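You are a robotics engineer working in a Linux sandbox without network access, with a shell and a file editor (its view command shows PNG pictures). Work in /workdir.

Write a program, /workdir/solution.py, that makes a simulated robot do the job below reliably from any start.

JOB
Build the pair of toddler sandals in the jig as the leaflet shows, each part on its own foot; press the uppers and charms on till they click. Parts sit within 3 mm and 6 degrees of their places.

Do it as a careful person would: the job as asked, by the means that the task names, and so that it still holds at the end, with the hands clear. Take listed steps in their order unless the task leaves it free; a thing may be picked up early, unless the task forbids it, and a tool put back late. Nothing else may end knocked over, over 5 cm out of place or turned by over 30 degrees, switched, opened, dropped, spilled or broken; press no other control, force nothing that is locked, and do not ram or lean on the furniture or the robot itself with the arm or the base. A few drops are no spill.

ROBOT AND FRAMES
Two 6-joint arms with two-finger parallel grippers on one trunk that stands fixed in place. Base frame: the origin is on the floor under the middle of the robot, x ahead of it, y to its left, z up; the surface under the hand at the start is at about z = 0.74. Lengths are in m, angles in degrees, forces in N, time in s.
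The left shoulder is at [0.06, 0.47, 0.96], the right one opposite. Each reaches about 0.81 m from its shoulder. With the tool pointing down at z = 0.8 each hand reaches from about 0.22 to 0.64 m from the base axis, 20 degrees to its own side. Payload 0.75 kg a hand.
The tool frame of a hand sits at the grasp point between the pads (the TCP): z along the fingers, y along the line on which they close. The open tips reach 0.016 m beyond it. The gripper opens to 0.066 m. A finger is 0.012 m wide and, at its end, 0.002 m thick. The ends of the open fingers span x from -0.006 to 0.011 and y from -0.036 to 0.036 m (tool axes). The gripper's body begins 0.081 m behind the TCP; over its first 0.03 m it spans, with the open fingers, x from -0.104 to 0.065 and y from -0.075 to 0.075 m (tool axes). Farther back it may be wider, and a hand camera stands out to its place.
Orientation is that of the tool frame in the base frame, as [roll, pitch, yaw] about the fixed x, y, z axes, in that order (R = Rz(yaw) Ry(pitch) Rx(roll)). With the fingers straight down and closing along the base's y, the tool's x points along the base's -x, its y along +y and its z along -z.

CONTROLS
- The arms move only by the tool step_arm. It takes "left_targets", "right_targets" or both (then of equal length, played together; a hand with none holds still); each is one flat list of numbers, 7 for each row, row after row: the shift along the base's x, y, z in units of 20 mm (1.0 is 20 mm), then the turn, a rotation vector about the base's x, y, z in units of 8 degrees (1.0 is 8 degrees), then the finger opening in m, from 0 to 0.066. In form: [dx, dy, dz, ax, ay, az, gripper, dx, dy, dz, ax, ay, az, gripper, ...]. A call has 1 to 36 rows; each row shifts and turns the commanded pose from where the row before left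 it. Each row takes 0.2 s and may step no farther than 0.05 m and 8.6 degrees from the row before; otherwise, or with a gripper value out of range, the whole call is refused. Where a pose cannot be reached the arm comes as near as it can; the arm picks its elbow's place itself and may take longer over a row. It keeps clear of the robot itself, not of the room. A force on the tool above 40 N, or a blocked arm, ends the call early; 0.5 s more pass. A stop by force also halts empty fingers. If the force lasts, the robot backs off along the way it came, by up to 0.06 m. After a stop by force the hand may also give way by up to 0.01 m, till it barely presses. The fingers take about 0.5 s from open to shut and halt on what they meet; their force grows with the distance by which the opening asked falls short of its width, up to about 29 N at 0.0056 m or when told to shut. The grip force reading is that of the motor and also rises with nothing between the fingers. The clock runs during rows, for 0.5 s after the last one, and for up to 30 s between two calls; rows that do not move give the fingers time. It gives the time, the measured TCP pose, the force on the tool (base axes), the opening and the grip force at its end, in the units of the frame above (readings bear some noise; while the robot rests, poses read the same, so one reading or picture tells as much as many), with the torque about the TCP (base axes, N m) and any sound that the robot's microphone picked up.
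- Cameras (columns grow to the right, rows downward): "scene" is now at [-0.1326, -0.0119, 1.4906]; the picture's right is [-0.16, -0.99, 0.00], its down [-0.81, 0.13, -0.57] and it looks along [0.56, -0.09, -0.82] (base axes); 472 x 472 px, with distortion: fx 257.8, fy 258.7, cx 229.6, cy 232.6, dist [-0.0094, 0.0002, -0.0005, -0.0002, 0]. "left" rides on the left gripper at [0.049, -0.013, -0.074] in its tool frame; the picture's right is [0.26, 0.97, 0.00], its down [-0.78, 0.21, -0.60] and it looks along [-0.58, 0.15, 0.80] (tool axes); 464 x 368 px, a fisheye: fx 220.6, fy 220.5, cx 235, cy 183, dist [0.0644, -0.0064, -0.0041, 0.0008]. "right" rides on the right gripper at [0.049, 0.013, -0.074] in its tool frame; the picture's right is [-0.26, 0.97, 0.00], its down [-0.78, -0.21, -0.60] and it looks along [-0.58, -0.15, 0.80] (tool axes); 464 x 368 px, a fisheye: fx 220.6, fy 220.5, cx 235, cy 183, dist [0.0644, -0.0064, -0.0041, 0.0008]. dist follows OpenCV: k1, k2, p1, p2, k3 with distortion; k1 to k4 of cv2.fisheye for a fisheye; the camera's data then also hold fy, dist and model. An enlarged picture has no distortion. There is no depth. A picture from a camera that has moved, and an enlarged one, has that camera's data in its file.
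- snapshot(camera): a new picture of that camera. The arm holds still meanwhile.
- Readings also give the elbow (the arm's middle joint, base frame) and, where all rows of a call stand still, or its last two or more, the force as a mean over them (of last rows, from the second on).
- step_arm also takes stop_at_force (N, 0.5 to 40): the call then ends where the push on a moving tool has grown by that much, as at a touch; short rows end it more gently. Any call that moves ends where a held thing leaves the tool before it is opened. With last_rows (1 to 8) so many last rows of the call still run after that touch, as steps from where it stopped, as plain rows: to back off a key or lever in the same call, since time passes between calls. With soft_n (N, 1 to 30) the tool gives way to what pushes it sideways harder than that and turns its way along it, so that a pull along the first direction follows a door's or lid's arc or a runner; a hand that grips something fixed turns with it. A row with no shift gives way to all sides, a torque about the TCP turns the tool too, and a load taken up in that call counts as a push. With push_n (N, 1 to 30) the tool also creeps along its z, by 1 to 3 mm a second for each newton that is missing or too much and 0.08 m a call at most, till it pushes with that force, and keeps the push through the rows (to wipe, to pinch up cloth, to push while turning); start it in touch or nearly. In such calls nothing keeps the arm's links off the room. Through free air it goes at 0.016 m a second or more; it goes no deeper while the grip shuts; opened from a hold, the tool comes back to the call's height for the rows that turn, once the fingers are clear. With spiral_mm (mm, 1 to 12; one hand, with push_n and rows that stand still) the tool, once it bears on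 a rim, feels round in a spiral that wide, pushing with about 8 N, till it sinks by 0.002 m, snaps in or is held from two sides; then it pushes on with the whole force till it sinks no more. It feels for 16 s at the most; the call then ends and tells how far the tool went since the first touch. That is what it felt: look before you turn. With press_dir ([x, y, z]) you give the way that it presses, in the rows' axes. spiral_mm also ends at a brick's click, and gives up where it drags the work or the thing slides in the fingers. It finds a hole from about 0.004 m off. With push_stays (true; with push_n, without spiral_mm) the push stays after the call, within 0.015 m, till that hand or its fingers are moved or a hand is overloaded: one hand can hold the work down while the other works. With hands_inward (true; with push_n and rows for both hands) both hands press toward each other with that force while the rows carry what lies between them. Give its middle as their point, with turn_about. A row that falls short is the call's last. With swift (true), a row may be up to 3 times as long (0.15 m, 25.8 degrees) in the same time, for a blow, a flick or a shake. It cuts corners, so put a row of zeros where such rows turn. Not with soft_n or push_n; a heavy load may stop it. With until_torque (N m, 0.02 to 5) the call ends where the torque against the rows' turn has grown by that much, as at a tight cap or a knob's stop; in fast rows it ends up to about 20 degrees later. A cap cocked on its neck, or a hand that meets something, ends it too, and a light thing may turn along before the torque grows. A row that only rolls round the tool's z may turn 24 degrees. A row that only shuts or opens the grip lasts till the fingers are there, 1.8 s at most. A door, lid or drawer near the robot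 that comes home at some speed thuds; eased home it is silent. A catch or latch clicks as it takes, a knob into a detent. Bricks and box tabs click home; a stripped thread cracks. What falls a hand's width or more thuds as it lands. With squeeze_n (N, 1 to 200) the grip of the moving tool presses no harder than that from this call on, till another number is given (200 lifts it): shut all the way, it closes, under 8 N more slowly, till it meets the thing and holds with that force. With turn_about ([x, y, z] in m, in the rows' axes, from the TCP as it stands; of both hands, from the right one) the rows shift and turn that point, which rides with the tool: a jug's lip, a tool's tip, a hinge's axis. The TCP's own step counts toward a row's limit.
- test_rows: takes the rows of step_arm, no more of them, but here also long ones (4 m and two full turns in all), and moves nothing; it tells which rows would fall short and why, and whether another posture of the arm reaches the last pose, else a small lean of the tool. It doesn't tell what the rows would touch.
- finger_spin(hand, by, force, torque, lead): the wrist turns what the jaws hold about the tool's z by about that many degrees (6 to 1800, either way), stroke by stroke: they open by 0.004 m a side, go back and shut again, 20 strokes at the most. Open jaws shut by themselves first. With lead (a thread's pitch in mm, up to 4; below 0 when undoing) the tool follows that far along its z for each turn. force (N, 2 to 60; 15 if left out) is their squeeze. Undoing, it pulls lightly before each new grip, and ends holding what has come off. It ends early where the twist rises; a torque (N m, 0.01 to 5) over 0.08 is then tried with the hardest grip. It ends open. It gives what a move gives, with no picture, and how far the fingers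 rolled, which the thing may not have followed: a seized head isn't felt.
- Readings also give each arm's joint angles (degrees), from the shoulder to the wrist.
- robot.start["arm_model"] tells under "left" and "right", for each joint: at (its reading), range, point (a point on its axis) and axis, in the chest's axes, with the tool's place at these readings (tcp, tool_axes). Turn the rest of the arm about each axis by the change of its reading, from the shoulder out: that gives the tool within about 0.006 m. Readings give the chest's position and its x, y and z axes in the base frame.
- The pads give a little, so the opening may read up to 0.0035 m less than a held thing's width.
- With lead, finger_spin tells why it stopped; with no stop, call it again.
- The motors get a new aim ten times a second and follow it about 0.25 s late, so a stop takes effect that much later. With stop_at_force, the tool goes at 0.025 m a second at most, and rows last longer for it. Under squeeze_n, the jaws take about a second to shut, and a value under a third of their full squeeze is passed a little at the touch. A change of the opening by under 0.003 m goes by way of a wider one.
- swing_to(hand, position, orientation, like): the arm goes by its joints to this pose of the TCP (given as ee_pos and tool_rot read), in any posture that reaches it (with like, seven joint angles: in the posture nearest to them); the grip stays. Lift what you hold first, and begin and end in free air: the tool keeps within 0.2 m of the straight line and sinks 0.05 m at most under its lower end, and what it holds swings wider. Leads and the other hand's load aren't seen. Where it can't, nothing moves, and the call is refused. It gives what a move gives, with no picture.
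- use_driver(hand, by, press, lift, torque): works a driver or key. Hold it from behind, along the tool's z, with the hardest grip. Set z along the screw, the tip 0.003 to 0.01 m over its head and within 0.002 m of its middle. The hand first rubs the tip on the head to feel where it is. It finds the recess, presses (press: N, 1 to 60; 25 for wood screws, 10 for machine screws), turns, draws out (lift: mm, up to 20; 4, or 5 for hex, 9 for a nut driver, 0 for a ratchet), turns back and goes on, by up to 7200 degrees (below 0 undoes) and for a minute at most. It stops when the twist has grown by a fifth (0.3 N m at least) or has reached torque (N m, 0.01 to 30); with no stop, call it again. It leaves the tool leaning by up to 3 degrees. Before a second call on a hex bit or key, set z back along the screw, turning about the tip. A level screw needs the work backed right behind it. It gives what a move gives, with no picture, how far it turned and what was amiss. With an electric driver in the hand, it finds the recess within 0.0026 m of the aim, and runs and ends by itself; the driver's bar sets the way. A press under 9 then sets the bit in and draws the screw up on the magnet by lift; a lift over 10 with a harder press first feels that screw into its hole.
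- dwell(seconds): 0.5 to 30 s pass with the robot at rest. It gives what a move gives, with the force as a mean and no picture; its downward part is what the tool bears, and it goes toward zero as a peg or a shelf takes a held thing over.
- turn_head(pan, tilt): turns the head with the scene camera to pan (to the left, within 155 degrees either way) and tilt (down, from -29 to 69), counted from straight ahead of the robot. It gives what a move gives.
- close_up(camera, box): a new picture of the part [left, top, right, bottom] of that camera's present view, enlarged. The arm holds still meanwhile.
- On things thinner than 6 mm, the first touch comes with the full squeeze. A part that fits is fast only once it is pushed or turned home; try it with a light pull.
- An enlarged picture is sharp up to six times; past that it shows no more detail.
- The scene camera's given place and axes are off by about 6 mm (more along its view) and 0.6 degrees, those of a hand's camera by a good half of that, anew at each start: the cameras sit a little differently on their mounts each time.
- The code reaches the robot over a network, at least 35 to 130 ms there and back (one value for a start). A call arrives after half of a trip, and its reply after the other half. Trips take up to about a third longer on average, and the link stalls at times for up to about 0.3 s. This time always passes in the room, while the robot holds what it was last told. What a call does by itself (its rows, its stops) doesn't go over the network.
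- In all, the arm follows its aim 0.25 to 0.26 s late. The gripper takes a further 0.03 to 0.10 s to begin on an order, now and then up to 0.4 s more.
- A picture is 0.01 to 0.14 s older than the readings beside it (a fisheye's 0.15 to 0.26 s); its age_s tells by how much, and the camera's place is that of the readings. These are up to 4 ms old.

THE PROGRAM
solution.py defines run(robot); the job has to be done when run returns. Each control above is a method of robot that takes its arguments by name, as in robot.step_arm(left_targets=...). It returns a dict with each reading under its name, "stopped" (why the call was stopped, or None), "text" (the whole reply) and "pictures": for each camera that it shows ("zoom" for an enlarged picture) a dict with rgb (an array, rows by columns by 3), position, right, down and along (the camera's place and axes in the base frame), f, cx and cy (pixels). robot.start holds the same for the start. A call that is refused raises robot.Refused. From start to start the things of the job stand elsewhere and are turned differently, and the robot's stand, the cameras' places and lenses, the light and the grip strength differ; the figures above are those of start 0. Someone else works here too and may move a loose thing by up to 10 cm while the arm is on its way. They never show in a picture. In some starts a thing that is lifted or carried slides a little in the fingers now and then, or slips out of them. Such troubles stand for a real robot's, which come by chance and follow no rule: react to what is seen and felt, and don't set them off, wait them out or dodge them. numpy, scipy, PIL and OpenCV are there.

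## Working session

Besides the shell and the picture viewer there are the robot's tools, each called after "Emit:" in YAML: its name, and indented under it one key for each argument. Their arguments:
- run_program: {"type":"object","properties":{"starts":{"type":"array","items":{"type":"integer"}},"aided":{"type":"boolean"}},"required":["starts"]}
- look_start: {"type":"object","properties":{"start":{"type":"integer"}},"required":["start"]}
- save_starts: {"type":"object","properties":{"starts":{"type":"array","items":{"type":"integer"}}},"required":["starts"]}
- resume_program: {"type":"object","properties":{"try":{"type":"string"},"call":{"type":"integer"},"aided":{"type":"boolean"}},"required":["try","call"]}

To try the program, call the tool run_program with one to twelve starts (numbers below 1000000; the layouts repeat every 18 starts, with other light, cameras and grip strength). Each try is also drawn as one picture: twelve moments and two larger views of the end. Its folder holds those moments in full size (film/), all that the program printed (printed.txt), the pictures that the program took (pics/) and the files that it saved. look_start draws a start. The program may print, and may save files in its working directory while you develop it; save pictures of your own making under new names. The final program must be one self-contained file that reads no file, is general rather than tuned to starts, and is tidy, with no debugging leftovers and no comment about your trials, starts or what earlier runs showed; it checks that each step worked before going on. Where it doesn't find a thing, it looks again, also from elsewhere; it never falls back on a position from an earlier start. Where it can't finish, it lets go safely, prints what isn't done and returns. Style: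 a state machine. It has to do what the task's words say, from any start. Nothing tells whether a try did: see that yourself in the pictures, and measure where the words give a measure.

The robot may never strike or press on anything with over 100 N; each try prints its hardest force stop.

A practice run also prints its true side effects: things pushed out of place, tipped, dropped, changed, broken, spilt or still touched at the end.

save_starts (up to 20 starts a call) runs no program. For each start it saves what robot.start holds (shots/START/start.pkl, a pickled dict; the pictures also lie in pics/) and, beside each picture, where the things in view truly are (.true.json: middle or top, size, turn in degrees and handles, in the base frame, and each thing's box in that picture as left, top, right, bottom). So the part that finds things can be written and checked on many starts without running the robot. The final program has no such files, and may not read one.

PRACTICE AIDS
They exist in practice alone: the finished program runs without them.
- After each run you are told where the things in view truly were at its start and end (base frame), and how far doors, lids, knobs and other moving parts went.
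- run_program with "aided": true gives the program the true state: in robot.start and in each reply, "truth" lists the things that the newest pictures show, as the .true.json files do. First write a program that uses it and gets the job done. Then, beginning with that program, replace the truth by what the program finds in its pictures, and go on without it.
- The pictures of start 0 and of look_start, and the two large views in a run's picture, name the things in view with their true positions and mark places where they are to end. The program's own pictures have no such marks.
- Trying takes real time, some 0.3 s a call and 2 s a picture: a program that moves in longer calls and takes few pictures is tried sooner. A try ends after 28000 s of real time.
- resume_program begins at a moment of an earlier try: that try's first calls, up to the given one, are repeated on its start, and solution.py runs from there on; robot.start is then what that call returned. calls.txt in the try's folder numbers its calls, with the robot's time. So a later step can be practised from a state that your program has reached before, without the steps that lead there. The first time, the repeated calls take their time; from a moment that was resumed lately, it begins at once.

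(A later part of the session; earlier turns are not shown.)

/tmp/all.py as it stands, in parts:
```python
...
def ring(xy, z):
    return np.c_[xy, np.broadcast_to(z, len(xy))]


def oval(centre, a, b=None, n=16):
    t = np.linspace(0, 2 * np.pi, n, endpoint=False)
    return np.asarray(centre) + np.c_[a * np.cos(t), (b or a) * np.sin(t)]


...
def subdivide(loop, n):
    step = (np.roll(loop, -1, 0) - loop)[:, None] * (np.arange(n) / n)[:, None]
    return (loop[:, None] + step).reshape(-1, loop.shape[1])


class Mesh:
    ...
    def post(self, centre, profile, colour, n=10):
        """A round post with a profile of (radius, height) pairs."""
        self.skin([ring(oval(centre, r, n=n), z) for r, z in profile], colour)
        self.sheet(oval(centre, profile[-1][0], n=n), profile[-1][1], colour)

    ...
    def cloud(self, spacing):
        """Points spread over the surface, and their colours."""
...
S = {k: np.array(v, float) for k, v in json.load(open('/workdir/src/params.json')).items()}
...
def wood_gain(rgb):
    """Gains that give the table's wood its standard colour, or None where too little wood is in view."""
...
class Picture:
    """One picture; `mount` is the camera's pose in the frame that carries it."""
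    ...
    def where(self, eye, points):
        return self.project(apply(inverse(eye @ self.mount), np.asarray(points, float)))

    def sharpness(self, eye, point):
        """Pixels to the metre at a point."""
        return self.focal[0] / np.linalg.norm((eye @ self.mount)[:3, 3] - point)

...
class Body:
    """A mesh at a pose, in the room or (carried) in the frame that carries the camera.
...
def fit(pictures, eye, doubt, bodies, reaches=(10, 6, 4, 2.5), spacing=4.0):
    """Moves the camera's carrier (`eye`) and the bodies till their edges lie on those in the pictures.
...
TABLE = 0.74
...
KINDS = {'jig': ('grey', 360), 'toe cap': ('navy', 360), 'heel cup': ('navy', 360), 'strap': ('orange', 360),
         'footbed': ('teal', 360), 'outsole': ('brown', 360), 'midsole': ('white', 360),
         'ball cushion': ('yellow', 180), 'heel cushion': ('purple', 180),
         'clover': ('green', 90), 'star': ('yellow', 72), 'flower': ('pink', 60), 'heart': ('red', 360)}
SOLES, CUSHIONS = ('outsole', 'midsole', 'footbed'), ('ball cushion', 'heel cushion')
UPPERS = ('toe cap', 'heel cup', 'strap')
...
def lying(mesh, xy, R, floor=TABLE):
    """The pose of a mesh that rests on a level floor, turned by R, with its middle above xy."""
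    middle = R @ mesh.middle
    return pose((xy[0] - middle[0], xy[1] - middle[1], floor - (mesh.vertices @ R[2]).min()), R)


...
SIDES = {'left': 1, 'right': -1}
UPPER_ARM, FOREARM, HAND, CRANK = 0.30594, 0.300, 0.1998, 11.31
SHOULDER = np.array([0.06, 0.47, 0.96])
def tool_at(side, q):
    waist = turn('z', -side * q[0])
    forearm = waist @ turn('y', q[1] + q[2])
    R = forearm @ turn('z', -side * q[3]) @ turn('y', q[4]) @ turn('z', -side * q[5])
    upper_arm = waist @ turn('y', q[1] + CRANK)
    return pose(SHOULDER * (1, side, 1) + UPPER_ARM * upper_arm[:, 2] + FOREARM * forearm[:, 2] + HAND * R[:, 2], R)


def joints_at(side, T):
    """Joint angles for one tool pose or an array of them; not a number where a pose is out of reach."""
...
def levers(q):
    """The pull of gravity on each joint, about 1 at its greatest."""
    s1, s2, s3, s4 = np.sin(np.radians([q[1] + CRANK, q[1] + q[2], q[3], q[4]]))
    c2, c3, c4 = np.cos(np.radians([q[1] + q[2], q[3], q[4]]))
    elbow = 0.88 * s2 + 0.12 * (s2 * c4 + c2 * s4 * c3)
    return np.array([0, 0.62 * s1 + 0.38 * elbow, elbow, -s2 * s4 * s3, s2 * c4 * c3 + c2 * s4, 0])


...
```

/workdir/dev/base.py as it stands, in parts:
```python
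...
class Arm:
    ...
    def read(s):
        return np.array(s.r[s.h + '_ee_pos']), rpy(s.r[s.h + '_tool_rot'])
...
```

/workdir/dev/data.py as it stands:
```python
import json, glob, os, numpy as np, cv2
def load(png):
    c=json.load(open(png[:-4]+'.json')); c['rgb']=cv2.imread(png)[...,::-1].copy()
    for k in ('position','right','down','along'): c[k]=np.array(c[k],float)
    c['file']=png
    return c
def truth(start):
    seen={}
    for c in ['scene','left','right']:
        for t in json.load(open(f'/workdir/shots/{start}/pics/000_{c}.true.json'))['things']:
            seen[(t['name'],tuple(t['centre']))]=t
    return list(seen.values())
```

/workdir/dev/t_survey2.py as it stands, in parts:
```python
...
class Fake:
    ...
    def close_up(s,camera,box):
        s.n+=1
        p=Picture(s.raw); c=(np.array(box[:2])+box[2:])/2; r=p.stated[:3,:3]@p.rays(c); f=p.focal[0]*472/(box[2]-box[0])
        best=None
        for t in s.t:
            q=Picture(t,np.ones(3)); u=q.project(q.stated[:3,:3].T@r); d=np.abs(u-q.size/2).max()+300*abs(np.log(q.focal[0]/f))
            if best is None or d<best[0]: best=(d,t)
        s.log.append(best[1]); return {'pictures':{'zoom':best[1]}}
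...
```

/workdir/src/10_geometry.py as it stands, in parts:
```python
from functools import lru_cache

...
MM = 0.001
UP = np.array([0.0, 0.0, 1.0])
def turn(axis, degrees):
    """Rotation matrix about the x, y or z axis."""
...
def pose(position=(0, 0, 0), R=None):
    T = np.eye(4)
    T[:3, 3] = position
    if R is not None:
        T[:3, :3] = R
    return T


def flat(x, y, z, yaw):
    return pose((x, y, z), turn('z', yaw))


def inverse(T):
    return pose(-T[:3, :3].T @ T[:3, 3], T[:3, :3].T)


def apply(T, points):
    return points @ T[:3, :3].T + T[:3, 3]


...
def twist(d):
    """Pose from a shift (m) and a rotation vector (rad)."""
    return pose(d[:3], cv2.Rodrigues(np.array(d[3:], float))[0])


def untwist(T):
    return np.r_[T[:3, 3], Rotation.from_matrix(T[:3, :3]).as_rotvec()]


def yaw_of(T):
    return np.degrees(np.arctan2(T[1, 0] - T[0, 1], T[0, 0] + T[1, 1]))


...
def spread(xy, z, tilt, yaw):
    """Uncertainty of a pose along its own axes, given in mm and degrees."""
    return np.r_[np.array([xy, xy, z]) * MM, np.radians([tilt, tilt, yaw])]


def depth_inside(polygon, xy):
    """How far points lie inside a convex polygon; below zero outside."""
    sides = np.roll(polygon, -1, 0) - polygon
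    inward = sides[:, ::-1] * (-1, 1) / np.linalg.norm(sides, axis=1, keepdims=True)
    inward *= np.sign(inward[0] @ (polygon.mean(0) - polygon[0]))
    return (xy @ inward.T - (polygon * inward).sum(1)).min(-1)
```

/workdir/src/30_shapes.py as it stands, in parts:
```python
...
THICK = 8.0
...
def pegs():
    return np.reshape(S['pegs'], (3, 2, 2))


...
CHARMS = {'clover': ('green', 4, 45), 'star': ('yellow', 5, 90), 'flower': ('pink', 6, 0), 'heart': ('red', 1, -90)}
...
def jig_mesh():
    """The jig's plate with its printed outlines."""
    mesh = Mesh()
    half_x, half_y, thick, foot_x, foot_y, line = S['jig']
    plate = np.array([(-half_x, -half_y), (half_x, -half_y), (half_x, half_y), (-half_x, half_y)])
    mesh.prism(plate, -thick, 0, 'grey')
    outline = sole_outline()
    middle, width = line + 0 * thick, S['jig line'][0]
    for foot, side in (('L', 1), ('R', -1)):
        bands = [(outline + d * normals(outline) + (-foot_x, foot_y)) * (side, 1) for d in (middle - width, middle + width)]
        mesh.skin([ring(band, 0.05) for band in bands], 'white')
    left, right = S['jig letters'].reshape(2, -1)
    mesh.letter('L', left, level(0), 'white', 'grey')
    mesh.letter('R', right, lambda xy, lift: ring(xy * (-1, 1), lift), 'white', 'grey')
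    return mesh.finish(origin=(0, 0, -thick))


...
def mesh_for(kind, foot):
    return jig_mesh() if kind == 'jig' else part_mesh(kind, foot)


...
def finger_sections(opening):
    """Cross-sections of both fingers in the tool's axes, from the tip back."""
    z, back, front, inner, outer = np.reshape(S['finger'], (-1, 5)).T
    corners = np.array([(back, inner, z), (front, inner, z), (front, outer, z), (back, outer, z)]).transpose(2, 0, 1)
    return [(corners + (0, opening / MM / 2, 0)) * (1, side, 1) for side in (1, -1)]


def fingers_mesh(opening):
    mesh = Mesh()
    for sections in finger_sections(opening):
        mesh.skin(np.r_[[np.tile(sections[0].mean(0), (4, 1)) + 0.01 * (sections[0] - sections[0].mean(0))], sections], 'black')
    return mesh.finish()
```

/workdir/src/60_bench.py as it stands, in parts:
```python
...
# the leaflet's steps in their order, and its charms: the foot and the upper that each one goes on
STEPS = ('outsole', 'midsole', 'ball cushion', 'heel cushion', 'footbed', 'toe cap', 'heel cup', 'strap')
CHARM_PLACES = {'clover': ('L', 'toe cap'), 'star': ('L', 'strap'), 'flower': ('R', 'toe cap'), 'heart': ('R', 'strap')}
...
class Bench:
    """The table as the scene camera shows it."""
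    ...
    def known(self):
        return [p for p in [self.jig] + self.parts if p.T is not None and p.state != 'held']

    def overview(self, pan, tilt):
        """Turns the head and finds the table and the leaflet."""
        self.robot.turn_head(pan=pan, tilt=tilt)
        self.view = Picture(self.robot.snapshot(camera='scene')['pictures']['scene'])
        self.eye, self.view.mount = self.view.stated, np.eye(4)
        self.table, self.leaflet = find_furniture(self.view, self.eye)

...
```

View /tmp/o.png

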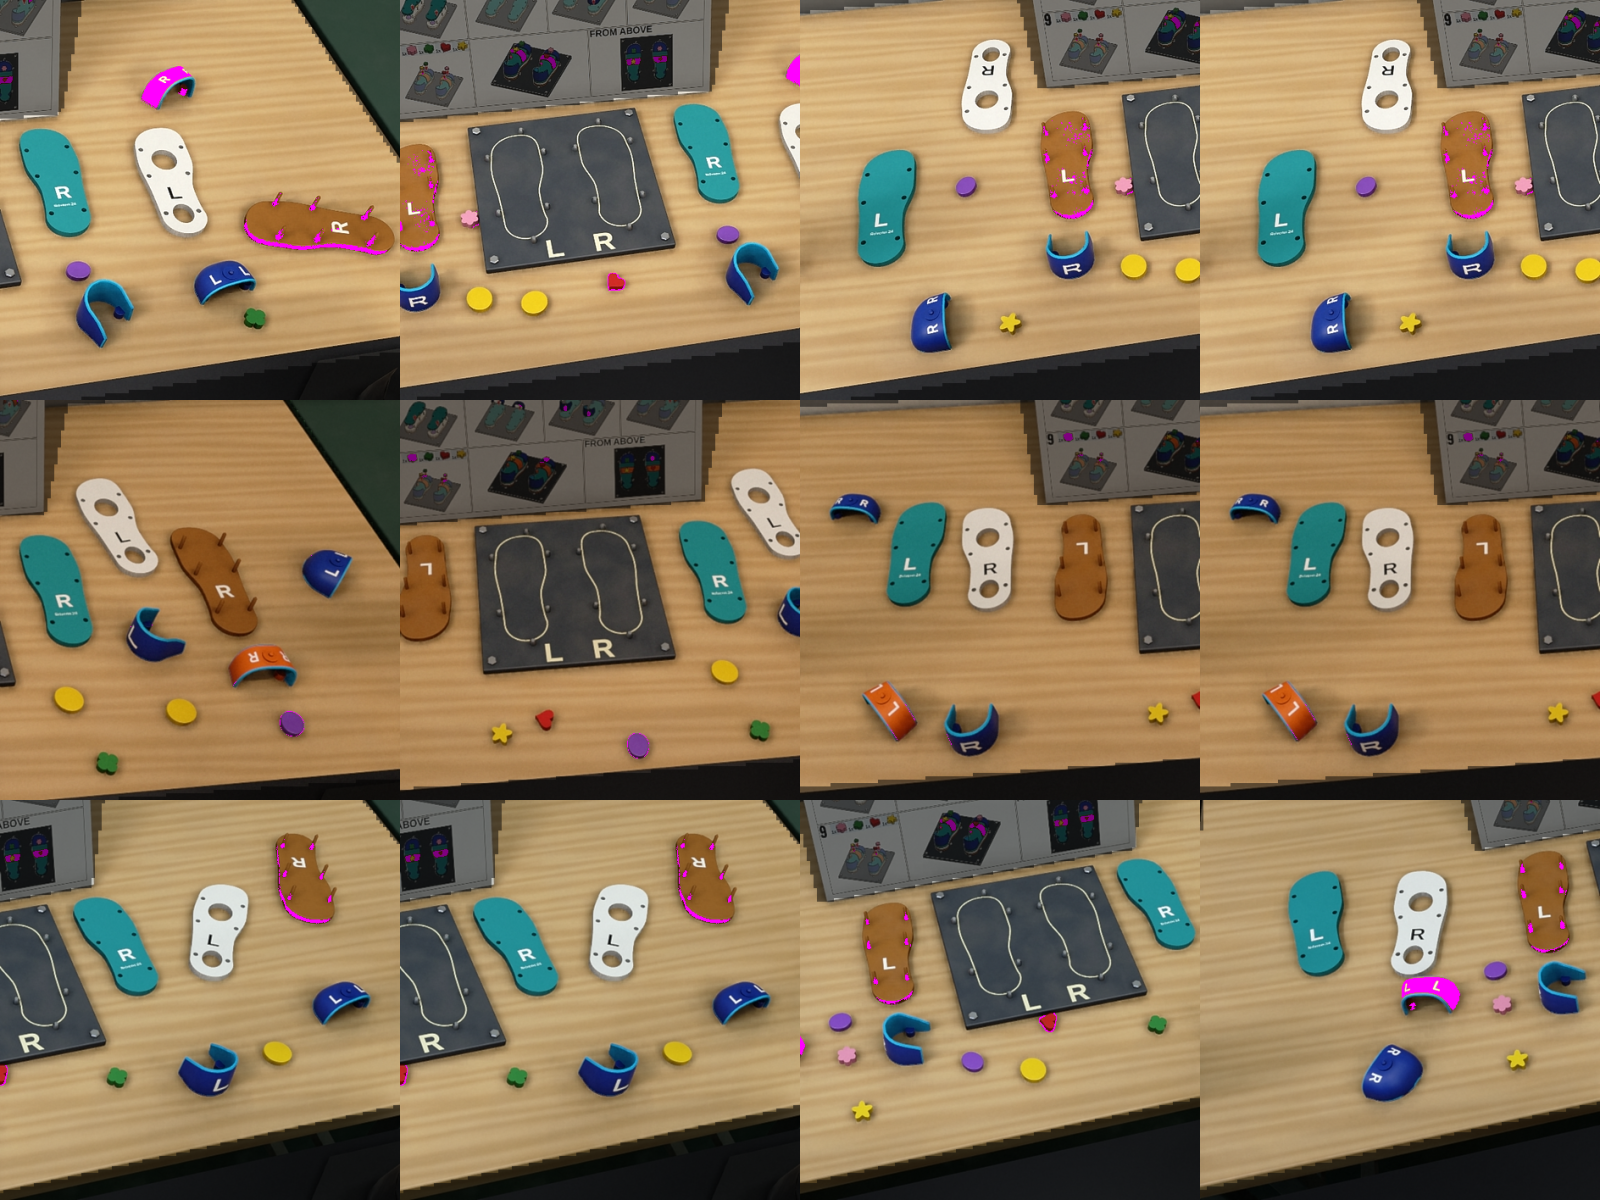

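```bash
cd /workdir; sed -i 's/^from functools import lru_cache/import time\nfrom functools import lru_cache/' src/10_geometry.py
cat > src/70_arm.py <<'EOF'


# ---------------------------------------------------------------- one arm

WIDEST = 0.066
SAG = np.array([0, 1.6, 0.64, 0.5, 0.45, 0])  # degrees by which gravity pulls each joint off its command
FRICTION = np.array([0.35, 0.37, 0.4, 0.08, 0.08, 0.08])  # degrees by which each joint trails its command
SHOULDER_FRICTION = 0.38  # what the shoulder's load adds to that
# what the readings don't tell: the joints' zeros, the arm's stand, the tool's seat and an error that varies with posture
DRIFT = spread(0.9, 0.9, 0.25, 0.25)
UNKNOWNS = np.r_[np.full(6, 1.2), spread(6, 3, 0.15, 0.15), spread(1, 1, 0.3, 0.3), DRIFT]


def read_pose(reply, hand):
    return pose(reply[hand + '_ee_pos'], Rotation.from_euler('xyz', reply[hand + '_tool_rot'], degrees=True).as_matrix())


def blend(A, B, share):
    step = Rotation.from_matrix(A[:3, :3].T @ B[:3, :3]).as_rotvec()
    return pose(A[:3, 3] + share * (B[:3, 3] - A[:3, 3]), A[:3, :3] @ cv2.Rodrigues(share * step)[0])


def gap(A, B):
    """Distance (m) and angle (degrees) between two poses."""
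    d = untwist(inverse(A) @ B)
    return np.linalg.norm(d[:3]), np.degrees(np.linalg.norm(d[3:]))


class Arm:
    """Moves a hand to true poses. Each picture of its camera teaches it how far its readings are off."""

    def __init__(self, robot, hand):
        self.robot, self.hand, self.side = robot, hand, SIDES[hand]
        self.take(robot.start)
        self.opening = WIDEST
        self.command = read_pose(robot.start, hand)
        self.gain = None
        self.mount = pose((0.0485, -0.0129 * self.side, -0.074), turn('z', 90 - 14.85 * self.side) @ turn('x', -36.65))
        self.errors, self.covariance, self.looked_at = np.zeros(24), np.diag(UNKNOWNS ** 2), self.q
        self.lag = np.zeros(6)
        self.held = None

    def take(self, reply):
        self.reply = reply
        self.q = joints_at(self.side, read_pose(reply, self.hand))
        self.width = reply[self.hand + '_width']
        self.force = np.array(reply[self.hand + '_wrist_force'])
        return reply

    # -- where the tool truly is

    def _memory(self, q):
        return np.exp(-np.sum(((q - self.looked_at) / 35) ** 2))

    def true_at(self, q, errors=None):
        e = self.errors if errors is None else errors
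        return twist(e[6:12]) @ tool_at(self.side, q + e[:6]) @ twist(e[12:18] + self._memory(q) * e[18:])

    def tool(self):
        return self.true_at(self.q)

    def joints_for(self, T):
        """The readings at which the tool is truly at T."""
        e = self.errors
        q = self.looked_at
        for _ in range(3):
            q = joints_at(self.side, inverse(twist(e[6:12])) @ T @ inverse(twist(e[12:18] + self._memory(q) * e[18:]))) - e[:6]
        return q

    def expect(self):
        """Carries the estimate over to the present posture; gives the tool's pose, its slopes and its covariance."""
        keep = np.r_[np.ones(18), np.full(6, self._memory(self.q))]
        self.errors, self.looked_at = self.errors * keep, self.q
        self.covariance = self.covariance * np.outer(keep, keep)
        self.covariance[18:, 18:] += np.diag(DRIFT ** 2) * (1.1 - keep[-1] ** 2)
        T = self.tool()
        slopes = np.array([untwist(inverse(T) @ self.true_at(self.q, self.errors + 1e-5 * d)) / 1e-5 for d in np.eye(24)]).T
        return T, slopes, slopes @ self.covariance @ slopes.T

    def learn(self, expected, seen, covariance):
        T, slopes, before = expected
        gain = self.covariance @ slopes.T @ np.linalg.inv(before)
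        self.errors = self.errors + gain @ untwist(inverse(T) @ seen)
        self.covariance = self.covariance - gain @ (before - covariance) @ gain.T
        self.errors[18:] += untwist(inverse(self.tool()) @ seen)

    # -- its camera

    def snapshot(self):
        time.sleep(0.3)  # a picture is older than the readings
        data = self.take(self.robot.snapshot(camera=self.hand))['pictures'][self.hand]
        if self.gain is None:
            self.gain = wood_gain(data['rgb'])
        picture = Picture(data, self.gain)
        picture.mount = self.mount
        return picture

    def zoom(self, view, point, half):
        """An enlarged picture of what lies within `half` of a point, taken where `view` was."""
        side = min(half * view.sharpness(self.tool(), point), view.size[1] / 2 - 1)
        centre = np.clip(view.where(self.tool(), point), side, view.size - side)
        reply = self.robot.close_up(camera=self.hand, box=np.r_[centre - side, centre + side].tolist())
        picture = Picture(reply['pictures']['zoom'], view.gain)
        picture.mount = self.mount @ inverse(view.stated) @ picture.stated
        return picture

    def fingers(self):
        return Body(fingers_mesh(self.width), np.eye(4), carried=True, mute=True)

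    def calibrate(self):
        """Finds how the camera sits on the hand, from the fingers at two openings."""
        camera, doubt = self.mount, np.diag(spread(3, 3, 0.3, 0.3) ** 2)
        for opening in (WIDEST, 0.012):
            self.grip(opening)
            picture = self.snapshot()
            picture.mount = np.eye(4)
            fingers = Body(fingers_mesh(self.width), np.eye(4))
            camera, doubt = fit([picture], camera, doubt, [fingers], (16, 10, 6, 4, 2.5), spacing=3)
            print('calibrate', self.hand, self.width, fingers.support, untwist(inverse(self.mount) @ camera) * [1e3, 1e3, 1e3, 57.3, 57.3, 57.3])  #LOG
        self.mount = camera

    # -- moving

    def swing(self, T):
        """Goes to a pose by the robot's own means, which also sets the command to a known value."""
        angles = Rotation.from_matrix(T[:3, :3]).as_euler('xyz', degrees=True)
        self.take(self.robot.swing_to(hand=self.hand, position=T[:3, 3].tolist(), orientation=angles.tolist(),
                                      like=np.insert(joints_at(self.side, T), 2, 0).tolist()))
        self.command = T

    def send(self, commands, swift=False, **options):
        """Steps the command through some poses; tells whether all rows ran."""
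        rows, scale = [], 3 if swift else 1
        for T in commands:
            distance, angle = gap(self.command, T)
            n = int(max(distance / 0.048, angle / 8.3) / scale) + 1
            spin = np.degrees(Rotation.from_matrix(T[:3, :3] @ self.command[:3, :3].T).as_rotvec())
            rows += [np.r_[(T[:3, 3] - self.command[:3, 3]) / 0.02 / n, spin / 8 / n, self.opening]] * n
            self.command = T
        if swift:
            options['swift'] = True
        for first in range(0, len(rows), 36):
            self.take(self.robot.step_arm(**{self.hand + '_targets': np.ravel(rows[first:first + 36]).tolist()}, **options))
            if self.reply['stopped']:
                print('STOPPED', self.reply['stopped'])  #LOG
                return False
        return True

    def command_for(self, q, way):
        """The command that brings the joints to q when they get there in the given directions."""
        pull = levers(q)
        friction = FRICTION + SHOULDER_FRICTION * np.abs(pull) * (np.arange(6) == 1)
        return q - SAG * pull + way * friction + self.lag

    def follow(self, path, swift=False):
        """Goes through some sets of joint readings."""
        ways = np.clip(np.diff([self.q, *path], axis=0) / 0.03, -1, 1)
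        start = self.q  #LOG
        done = self.send([tool_at(self.side, self.command_for(q, way)) for q, way in zip(path, ways)], swift)
        MOVES.append(dict(hand=self.hand, start=start, path=np.array(path), ways=ways, end=self.q, force=self.force, lag=self.lag, t=self.reply['time']))  #LOG
        return done

    def line(self, T, step=0.012):
        """Takes the tool straight to a pose, slowing down at the end."""
        start = self.tool()
        distance, angle = gap(start, T)
        n = int(max(distance / step, angle / 6)) + 2
        shares = np.linspace(0, 1, n + 1)[1:]
        return self.follow([self.joints_for(blend(start, T, s)) for s in (shares + np.sin(shares * np.pi / 2)) / 2])

    def grip(self, opening):
        self.opening = float(np.clip(opening, 0, WIDEST))
        return self.send([self.command])
EOF
cat > src/80_plan.py <<'EOF'


# ---------------------------------------------------------------- room for the hand

def box_points(x, y, z, spacing):
    """Points (m) on the faces of a box given in mm."""
    grid = np.stack(np.meshgrid(*[np.linspace(a, b, int((b - a) / spacing) + 2) for a, b in (x, y, z)], indexing='ij'), -1)
    outer = np.ones(grid.shape[:3], bool)
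    outer[1:-1, 1:-1, 1:-1] = False
    return grid[outer] * MM


# the gripper's rail, camera, bracket and wrist in the tool's axes
HAND_BODY = np.concatenate([box_points((-24, 22), (-75, 75), (-111, -80), 10), box_points((20, 66), (-32, 32), (-100, -60), 10),
                            box_points((-104, -24), (-30, 30), (-150, -106), 10), box_points((-35, 35), (-35, 35), (-235, -111), 20)])


def finger_points():
    """Points on the edges of one shut finger, closest at its tip."""
    sections = finger_sections(0)[0]
    back = np.r_[0:14:1.5, 14:40:2.5, 40:97:5]
    rings = np.array([[np.interp(back, sections[0, 0, 2] - sections[:, 0, 2], sections[:, k, i]) for i in range(3)] for k in range(4)])
    return np.concatenate([subdivide(corners, 6) for corners in rings.transpose(2, 0, 1)]) * MM


FINGER = finger_points()


def fingers_at(opening):
    one = FINGER + (0, opening / 2, 0)
    return np.r_[one, one * (1, -1, 1)]


class Terrain:
    """The height of everything round the table, in cells of a millimetre, also grown by some margins."""

    CORNER, CELLS = np.array([-0.1, -1.0]), (1200, 2000)
    MARGINS = (1, 2, 3, 5)

    def __init__(self, bench, without=None):
        height = np.full(self.CELLS, TABLE, np.float32)
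        for part in bench.known():
            if part is not without:
                points = apply(part.T, part.mesh.cloud(0.7 * MM)[0])
                np.maximum.at(height, self.cells(points), points[:, 2])
        for outline, top in bench.furniture():
            cv2.fillConvexPoly(height, np.array(self.cells(outline)[::-1], np.int32).T.copy(), top)
        self.height = {r: cv2.dilate(height, cv2.getStructuringElement(cv2.MORPH_ELLIPSE, (2 * r + 1,) * 2)) for r in self.MARGINS}
        self.height[12] = cv2.dilate(height, np.ones((21, 21), np.uint8))

    def cells(self, points):
        index = np.clip(((points[..., :2] - self.CORNER) / MM).astype(int), 0, np.subtract(self.CELLS, 1))
        return index[..., 0], index[..., 1]

    def headroom(self, points, margin):
        return (points[..., 2] - self.height[margin][self.cells(points)]).min(-1)

    def finger_room(self, tool, opening):
        """The margin (mm) that the fingers keep at a pose and on their way straight down to it."""
        points = apply(tool, fingers_at(opening))
        return max([0] + [r for r in self.MARGINS if self.headroom(points, r) > 0.3 * MM])

    def body_room(self, side, tool):
        """How far the gripper's body and the forearm stay above things."""
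        q = joints_at(side, tool)
        elbow = SHOULDER * (1, side, 1) + UPPER_ARM * (turn('z', -side * q[0]) @ turn('y', q[1] + CRANK))[:, 2]
        axis = np.linspace(tool[:3, 3] - HAND * tool[:3, 2], elbow, 12)[:-3]
        forearm = (axis[:, None] + ring(oval((0, 0), 0.04, n=8), -0.035)).reshape(-1, 3)
        return self.headroom(np.r_[apply(tool, HAND_BODY), forearm], 12)


# ---------------------------------------------------------------- grasps

LEANS = (-12, 0, 12, 22, 30, 36, 42)  # of the tool about its closing line; above zero the camera gets overhead
LOWEST = np.array([-168, -90, 27, -150, 14, -168])
HIGHEST = np.array([168, 66, 150, 150, 118, 168])


class Grasp:
    """The tool's pose in a part's axes, and the part's width between the fingers."""

    def __init__(self, middle, angle, lean, width, tip, cost):
        R = turn('z', angle - 90) @ turn('y', 180 + lean)
        points = FINGER @ R.T
        points = points[points[:, 2] < points[:, 2].min() + 0.006]
        across = R[:, 1]
        touch = points.mean(0) - across * (points.mean(0) @ across)
        self.T = pose((middle[0] - touch[0], middle[1] - touch[1], tip - points[:, 2].min()), R)
        self.width, self.lean, self.cost = width, lean, cost + ((lean - 24) / 22) ** 2


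def span(mesh, through, angle, low, high):
    """The middle and the width of what two fingertips meet of a mesh along a line, between two heights."""
    points = mesh.cloud(0.7 * MM)[0]
    R = turn('z', angle)[:2, :2]
    along, aside = ((points[:, :2] - through) @ R).T
    along = along[(np.abs(aside) < 0.0045) & (points[:, 2] > low) & (points[:, 2] < high)]
    return through + R[:, 0] * (along.max() + along.min()) / 2, along.max() - along.min()


# lines on which a part may be gripped: a point in its axes (mm), a direction (degrees), the tips' height (mm) and a cost
GRIP_LINES = {'toe cap': [(0, -6, 3, 2.0, 0)], 'strap': [(0, 0, -4, 2.0, 0)], 'heel cup': [(0, -2, 0, 6.0, 0)]}
GRIP_LINES.update({kind: [(0, -19, 2, 1.5, 0), (0, -13, 0, 1.5, 0.4), (0, -27, 2, 1.5, 0.4)] for kind in SOLES})
GRIP_LINES.update({kind: [(0, 0, angle, 3.5, 0) for angle in range(0, 180, 15)] for kind in CUSHIONS})


@lru_cache(maxsize=None)
def grasps_for(kind, foot):
    mesh, mirror = mesh_for(kind, foot), 1 if foot == 'L' else -1
    lines = GRIP_LINES.get(kind)
    if lines is None:  # a charm lies still between the fingers where it is narrowest
        angles = np.arange(0, 180, 3)
        widths = np.array([span(mesh, mesh.middle[:2] * (kind == 'heart'), angle, 0, 1)[1] for angle in angles])
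        least = np.min([np.roll(widths, k) + 1e-9 * k for k in range(-4, 5) if k], axis=0)
        lines = [(*(mesh.middle[:2] * (kind == 'heart') / MM), angle, 1.5, 0) for angle in angles[widths < least]]
    grasps = []
    for x, y, angle, tip, cost in lines:
        middle, width = span(mesh, np.array([x * mirror, y]) * MM, angle * mirror, tip * MM, (tip + 6) * MM)
        grasps += [Grasp(middle, angle * mirror + about, lean, width, tip * MM, cost) for about in (0, 180) for lean in LEANS]
    return grasps


def strain(side, tools):
    """The cost of the arm's posture at some poses and just above them; infinite where it can't get there."""
    cost = 0
    for rise in (0, 0.06):
        raised = tools.copy()
        raised[..., 2, 3] += rise
        q = joints_at(side, raised)
        room = np.minimum(q - LOWEST, HIGHEST - q)
        cost = cost + np.where((room > 0).all(-1), (np.clip(1 - room / (15, 15, 25, 60, 20, 15), 0, 1) ** 2).sum(-1), np.inf)
    return cost


class Leg:
    """One carrying of a part: by which arm, in which grasp, with which openings and to where."""

    def __init__(self, arm, grasp, wide, ajar, goal, final):
        self.arm, self.grasp, self.wide, self.ajar, self.goal, self.final = arm, grasp, wide, ajar, goal, final


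def clearance_cost(terrain, side, tool, width, slack):
    """The cost of a tight fit of the hand at a pose, and the best opening there."""
    body = terrain.body_room(side, tool)
    if not body > 0.006:
        return np.inf, 0
    options = [(min(terrain.finger_room(tool, opening), (opening - width) / 2 / MM + slack), opening)
               for opening in np.minimum(width + np.array([5, 7, 10]) * MM, WIDEST)]
    room, opening = max(options)
    return (np.inf if room < 1 else 4 / room ** 2) + max(0, 1 - body / 0.025) * 2, opening


def resting_places(bench, terrain, part):
    """Poses on free table at which a part can be set down on its way."""
    grid = np.mgrid[0.24:0.66:0.015, -0.54:0.55:0.015].reshape(2, -1).T
    grid = grid[depth_inside(bench.table, grid) > 0.03]
    hull = cv2.convexHull(np.float32(part.mesh.vertices[:, :2]))[:, 0]
    outline = ring(cv2.approxPolyDP(hull, 0.001, True)[:, 0], 0) - part.mesh.middle * (1, 1, 0)
    outline = np.concatenate([subdivide(outline, 3) * k for k in (1, 0.6, 0.2)]) + UP * (TABLE + 0.001)
    places = []
    for yaw in np.arange(0, KINDS[part.kind][1], 15):
        R = turn('z', yaw)
        points = outline @ R.T + ring(grid, 0)[:, None]
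        free = grid[(terrain.headroom(points, 12) > 0) & (depth_inside(bench.table, points[..., :2]).min(1) > 0.02)]
        _, first = np.unique(np.round(free / np.where(np.abs(free[:, 1:]) < 0.25, 0.03, 0.08)), axis=0, return_index=True)
        places += [lying(part.mesh, xy, R) for xy in free[first]]
    return np.array(places).reshape(-1, 4, 4)


def plan(bench, arms, part, goals):
    """The first leg of the cheapest way to bring a part to one of some poses, with rests on the table where needed."""
    grasps = grasps_for(*part.shape)
    holds = [(arm, grasp) for arm in arms for grasp in grasps]
    around = Terrain(bench, without=part)
    places = np.concatenate([[part.T], goals, resting_places(bench, around, part)])
    first_rest = 1 + len(goals)
    cost = np.array([strain(arm.side, places @ grasp.T) + grasp.cost / 2 for arm, grasp in holds])
    openings = {}

    def check(hold, place):
        arm, grasp = holds[hold]
        extra, openings[hold, place] = clearance_cost(around, arm.side, places[place] @ grasp.T, grasp.width, 2 if 0 < place < first_rest else 0)
        cost[hold, place] += extra

    for hold, place in zip(*np.nonzero(np.isfinite(cost[:, :first_rest]))):
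        check(hold, place)
    for _ in range(300):
        to_go = [cost[:, 1:first_rest].min(1)]
        onward = []
        for _ in range(2):
            onward.append(cost + to_go[-1][:, None])
            from_rest = onward[-1].min(0) + 6
            from_rest[:first_rest] = np.inf
            to_go.append((cost + from_rest).min(1))
        rests, hold = np.unravel_index((np.array(to_go) + cost[:, 0]).argmin(), (3, len(holds)))
        if not np.isfinite(to_go[rests][hold] + cost[hold, 0]):
            return None
        route, total = [(hold, 0)], to_go[rests][hold] + cost[hold, 0]
        for ahead in onward[:rests][::-1]:
            place = first_rest + (cost[hold] + ahead.min(0))[first_rest:].argmin()
            route += [(hold, place), (ahead[:, place].argmin(), place)]
            hold = route[-1][0]
        route.append((hold, 1 + cost[hold, 1:first_rest].argmin()))
        unchecked = [step for step in route if step not in openings]
        if not unchecked:
            leg = Leg(*holds[route[0][0]], openings[route[0]], openings[route[1]], places[route[1][1]], rests == 0)
            leg.total, leg.route = total, [(holds[h][0].hand, holds[h][1].lean, round(cost[h, p], 1), np.round(places[p][:2, 3], 2).tolist()) for h, p in route]  #LOG
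            return leg
        for step in unchecked:
            check(*step)
    return None
EOF
python3 - <<'EOF'
s=open('/workdir/src/60_bench.py').read()
s=s.replace('''    def overview(self''','''    def furniture(self):
        """Outlines and heights of the robot's own stand and of the leaflet."""
        blocks = [(np.array([(-0.1, -1), (0.19, -1), (0.19, 1), (-0.1, 1)]), 0.84)]
        blocks += [(oval((SHOULDER[0], SHOULDER[1] * side), 0.11), 1.05) for side in SIDES.values()]
        if self.leaflet is not None:
            a, b = self.leaflet
            along = (a - b) / np.linalg.norm(a - b)
            back = np.array([along[1], -along[0]])
            a, b = a + 0.012 * along - 0.008 * back, b - 0.012 * along - 0.008 * back
            blocks.append((np.array([a, b, b + 0.17 * back, a + 0.17 * back]), TABLE + 0.33))
        return blocks

    def seat(self, part):
        """Where a part belongs, given where the things that bear it are."""
        if part.kind in CHARMS:
            upper = self.part(CHARM_PLACES[part.kind][1], part.foot)
            return upper.T @ pose(UP * S[upper.kind + ' stud'][2] * MM)
        mirror = np.array([1 if part.foot == 'L' else -1, 1, 1]) * MM
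        if part.kind == 'outsole':
            _, _, thick, foot_x, foot_y, _ = S['jig']
            return self.jig.T @ pose(mirror * (-foot_x, foot_y, thick))
        xy = {'ball cushion': S['ball hole'], 'heel cushion': S['heel hole'], 'toe cap': S['toe cap stud'],
              'strap': S['strap stud'], 'heel cup': pegs()[2].mean(0)}.get(part.kind, (0, 0))
        layer = 3 if part.kind in UPPERS else 2 if part.kind == 'footbed' else 1
        return self.part('outsole', part.foot).T @ pose(mirror * (*xy[:2], layer * THICK))

    def seats(self, part):
        """All poses in which a part looks the same in its seat."""
        return np.array([self.seat(part) @ flat(0, 0, 0, yaw) for yaw in range(0, 360, KINDS[part.kind][1])])

    def overview(self''')
open('/workdir/src/60_bench.py','w').write(s)
s=open('/workdir/src/30_shapes.py').read()
s=s.replace('''    left, right = S['jig letters']''','''    for k, centre in enumerate(S['jig pins'].reshape(-1, 2)):
        side = 1 if k < 6 else -1
        mesh.post((centre[0] * (side if k % 6 in (0, 5) else 1) - side * foot_x, centre[1] + foot_y), S['jig pin'].reshape(-1, 2), 'any', n=8)
    left, right = S['jig letters']''')
open('/workdir/src/30_shapes.py','w').write(s)
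EOF
cat > dev/t_plan.py <<'EOF'
exec(open('/workdir/dev/lib.py').read())
class A:
    def __init__(s,h): s.hand,s.side=h,SIDES[h]
def bench_of(st):
    L=pickle.load(open(f'/workdir/dev/lay/{st}.pkl','rb')); b=Bench(None); b.table,b.leaflet=L['table'],L['leaflet']
    for p in [b.jig]+b.parts: p.T=L['parts'][p.kind,p.foot]
    return b
if __name__=='__main__':
  arms=[A('left'),A('right')]
  for st in map(int,sys.argv[2:]):
    b=bench_of(st); out=[]; t0=time.time(); print('start',st,'jig',b.jig.T[:2,3],round(yaw_of(b.jig.T)))
    for p in b.parts:
        if p.T is None: p.T=b.seat(p); continue
        leg=plan(b,arms,p,b.seats(p))
        if sys.argv[1]=='v': print('  ',p.name,None if leg is None else (round(leg.total,1),leg.route))
        out.append(f"{p.foot}{p.kind[:3]}{p.kind[-2:]}:"+('NONE' if leg is None else ''.join(r[0][0] for r in leg.route[::2])+f'{max(r[2] for r in leg.route):.0f}'))
        p.T=b.seat(p); p.state='placed'
    print('  ',' '.join(out),round(time.time()-t0))
EOF
python3 - <<'EOF'
exec(open('/workdir/dev/lib.py').read())
L=pickle.load(open('/workdir/dev/lay/11.pkl','rb'))
b=Body(mesh_for('jig','L'),L['parts']['jig','L'])
fs=sorted(glob.glob('/workdir/runs/008_start11/pics/*.png')); raw=Picture(load([f for f in fs if 'scene' in f][1])); p=Picture(load([f for f in fs if 'zoom' in f][4])); p.mount=inverse(raw.stated)@p.stated
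im=cv2.resize(p.raw,None,fx=2.5,fy=2.5,interpolation=cv2.INTER_CUBIC)
v=b.mesh.vertices[b.mesh.vertices[:,2]>0.0105]
for u in p.where(L['eye'],apply(b.T,v)): cv2.circle(im,tuple(np.round((u+.5)*2.5-.5).astype(int)),1,(255,0,0),-1)
cv2.imwrite('/tmp/o.png',im[...,::-1])
for k in CHARMS: print(k,[(round(np.degrees(np.arctan2(g.T[1,1],g.T[0,1]))),round(g.width*1e3,1)) for g in grasps_for(k,'L')[::14]])
EOF
python3 dev/t_plan.py v 11
```

```text
clover [(0, np.float64(18.9)), (90, np.float64(18.9))]
star [(18, np.float64(20.6)), (54, np.float64(20.6)), (90, np.float64(20.6)), (126, np.float64(20.6)), (162, np.float64(20.6))]
flower [(30, np.float64(18.7)), (90, np.float64(18.7)), (150, np.float64(18.7))]
heart [(48, np.float64(17.2)), (90, np.float64(17.8)), (132, np.float64(17.2))]
start 11 jig [ 0.56 -0.01] -90
   left outsole (np.float64(0.9), [('left', 30, np.float64(0.2), [0.57, 0.16]), ('left', 30, np.float64(0.7), [0.56, 0.05])])
   right outsole (np.float64(1.9), [('right', 22, np.float64(1.3), [0.52, -0.41]), ('right', 22, np.float64(0.5), [0.56, -0.07])])
   left midsole (np.float64(8.1), [('right', 22, np.float64(0.8), [0.61, -0.28]), ('right', 22, np.float64(0.4), [0.35, -0.12]), ('left', 30, np.float64(0.3), [0.35, -0.12]), ('left', 30, np.float64(0.6), [0.56, 0.05])])
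   right midsole (np.float64(7.3), [('left', 22, np.float64(0.2), [0.6, 0.29]), ('left', 22, np.float64(0.2), [0.34, -0.09]), ('right', 22, np.float64(0.4), [0.34, -0.09]), ('right', 22, np.float64(0.5), [0.56, -0.07])])
   left ball cushion None
   right ball cushion None
   left heel cushion None
   right heel cushion None
   left footbed None
   right footbed (np.float64(0.6), [('right', 22, np.float64(0.2), [0.58, -0.17]), ('right', 22, np.float64(0.4), [0.56, -0.07])])
   left toe cap None
   right toe cap (np.float64(10.0), [('left', 22, np.float64(0.7), [0.46, 0.4]), ('left', 22, np.float64(0.7), [0.4, 0.03]), ('right', 42, np.float64(1.0), [0.4, 0.03]), ('right', 42, np.float64(1.7), [0.61, -0.07])])
   left heel cup (np.float64(6.7), [('right', 22, np.float64(0.2), [0.44, -0.17]), ('right', 22, np.float64(0.2), [0.39, -0.0]), ('left', 22, np.float64(0.2), [0.39, -0.0]), ('left', 22, np.float64(0.2), [0.51, 0.05])])
   right heel cup (np.float64(6.7), [('left', 22, np.float64(0.2), [0.59, 0.37]), ('left', 22, np.float64(0.2), [0.34, 0.0]), ('right', 22, np.float64(0.2), [0.34, 0.0]), ('right', 22, np.float64(0.2), [0.51, -0.07])])
   left strap (np.float64(1.0), [('left', 36, np.float64(0.4), [0.45, 0.26]), ('left', 36, np.float64(0.6), [0.57, 0.05])])
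   right strap (np.float64(0.6), [('right', 30, np.float64(0.3), [0.37, -0.37]), ('right', 30, np.float64(0.3), [0.57, -0.07])])
   left clover None
   left star (np.float64(0.4), [('left', 30, np.float64(0.2), [0.34, 0.32]), ('left', 30, np.float64(0.2), [0.57, 0.05])])
   right flower (np.float64(4.3), [('right', 42, np.float64(2.3), [0.4, 0.1]), ('right', 42, np.float64(2.0), [0.61, -0.07])])
   right heart (np.float64(1.2), [('right', 36, np.float64(0.4), [0.36, -0.23]), ('right', 36, np.float64(0.8), [0.57, -0.07])])
   Loutle:l1 Routle:r1 Lmidle:rl1 Rmidle:lr0 Lbalon:NONE Rbalon:NONE Lheeon:NONE Rheeon:NONE Lfooed:NONE Rfooed:r0 Ltoeap:NONE Rtoeap:lr2 Lheeup:rl0 Rheeup:lr0 Lstrap:l1 Rstrap:r0 Lcloer:NONE Lstaar:l0 Rfloer:r2 Rheart:r1 16
```

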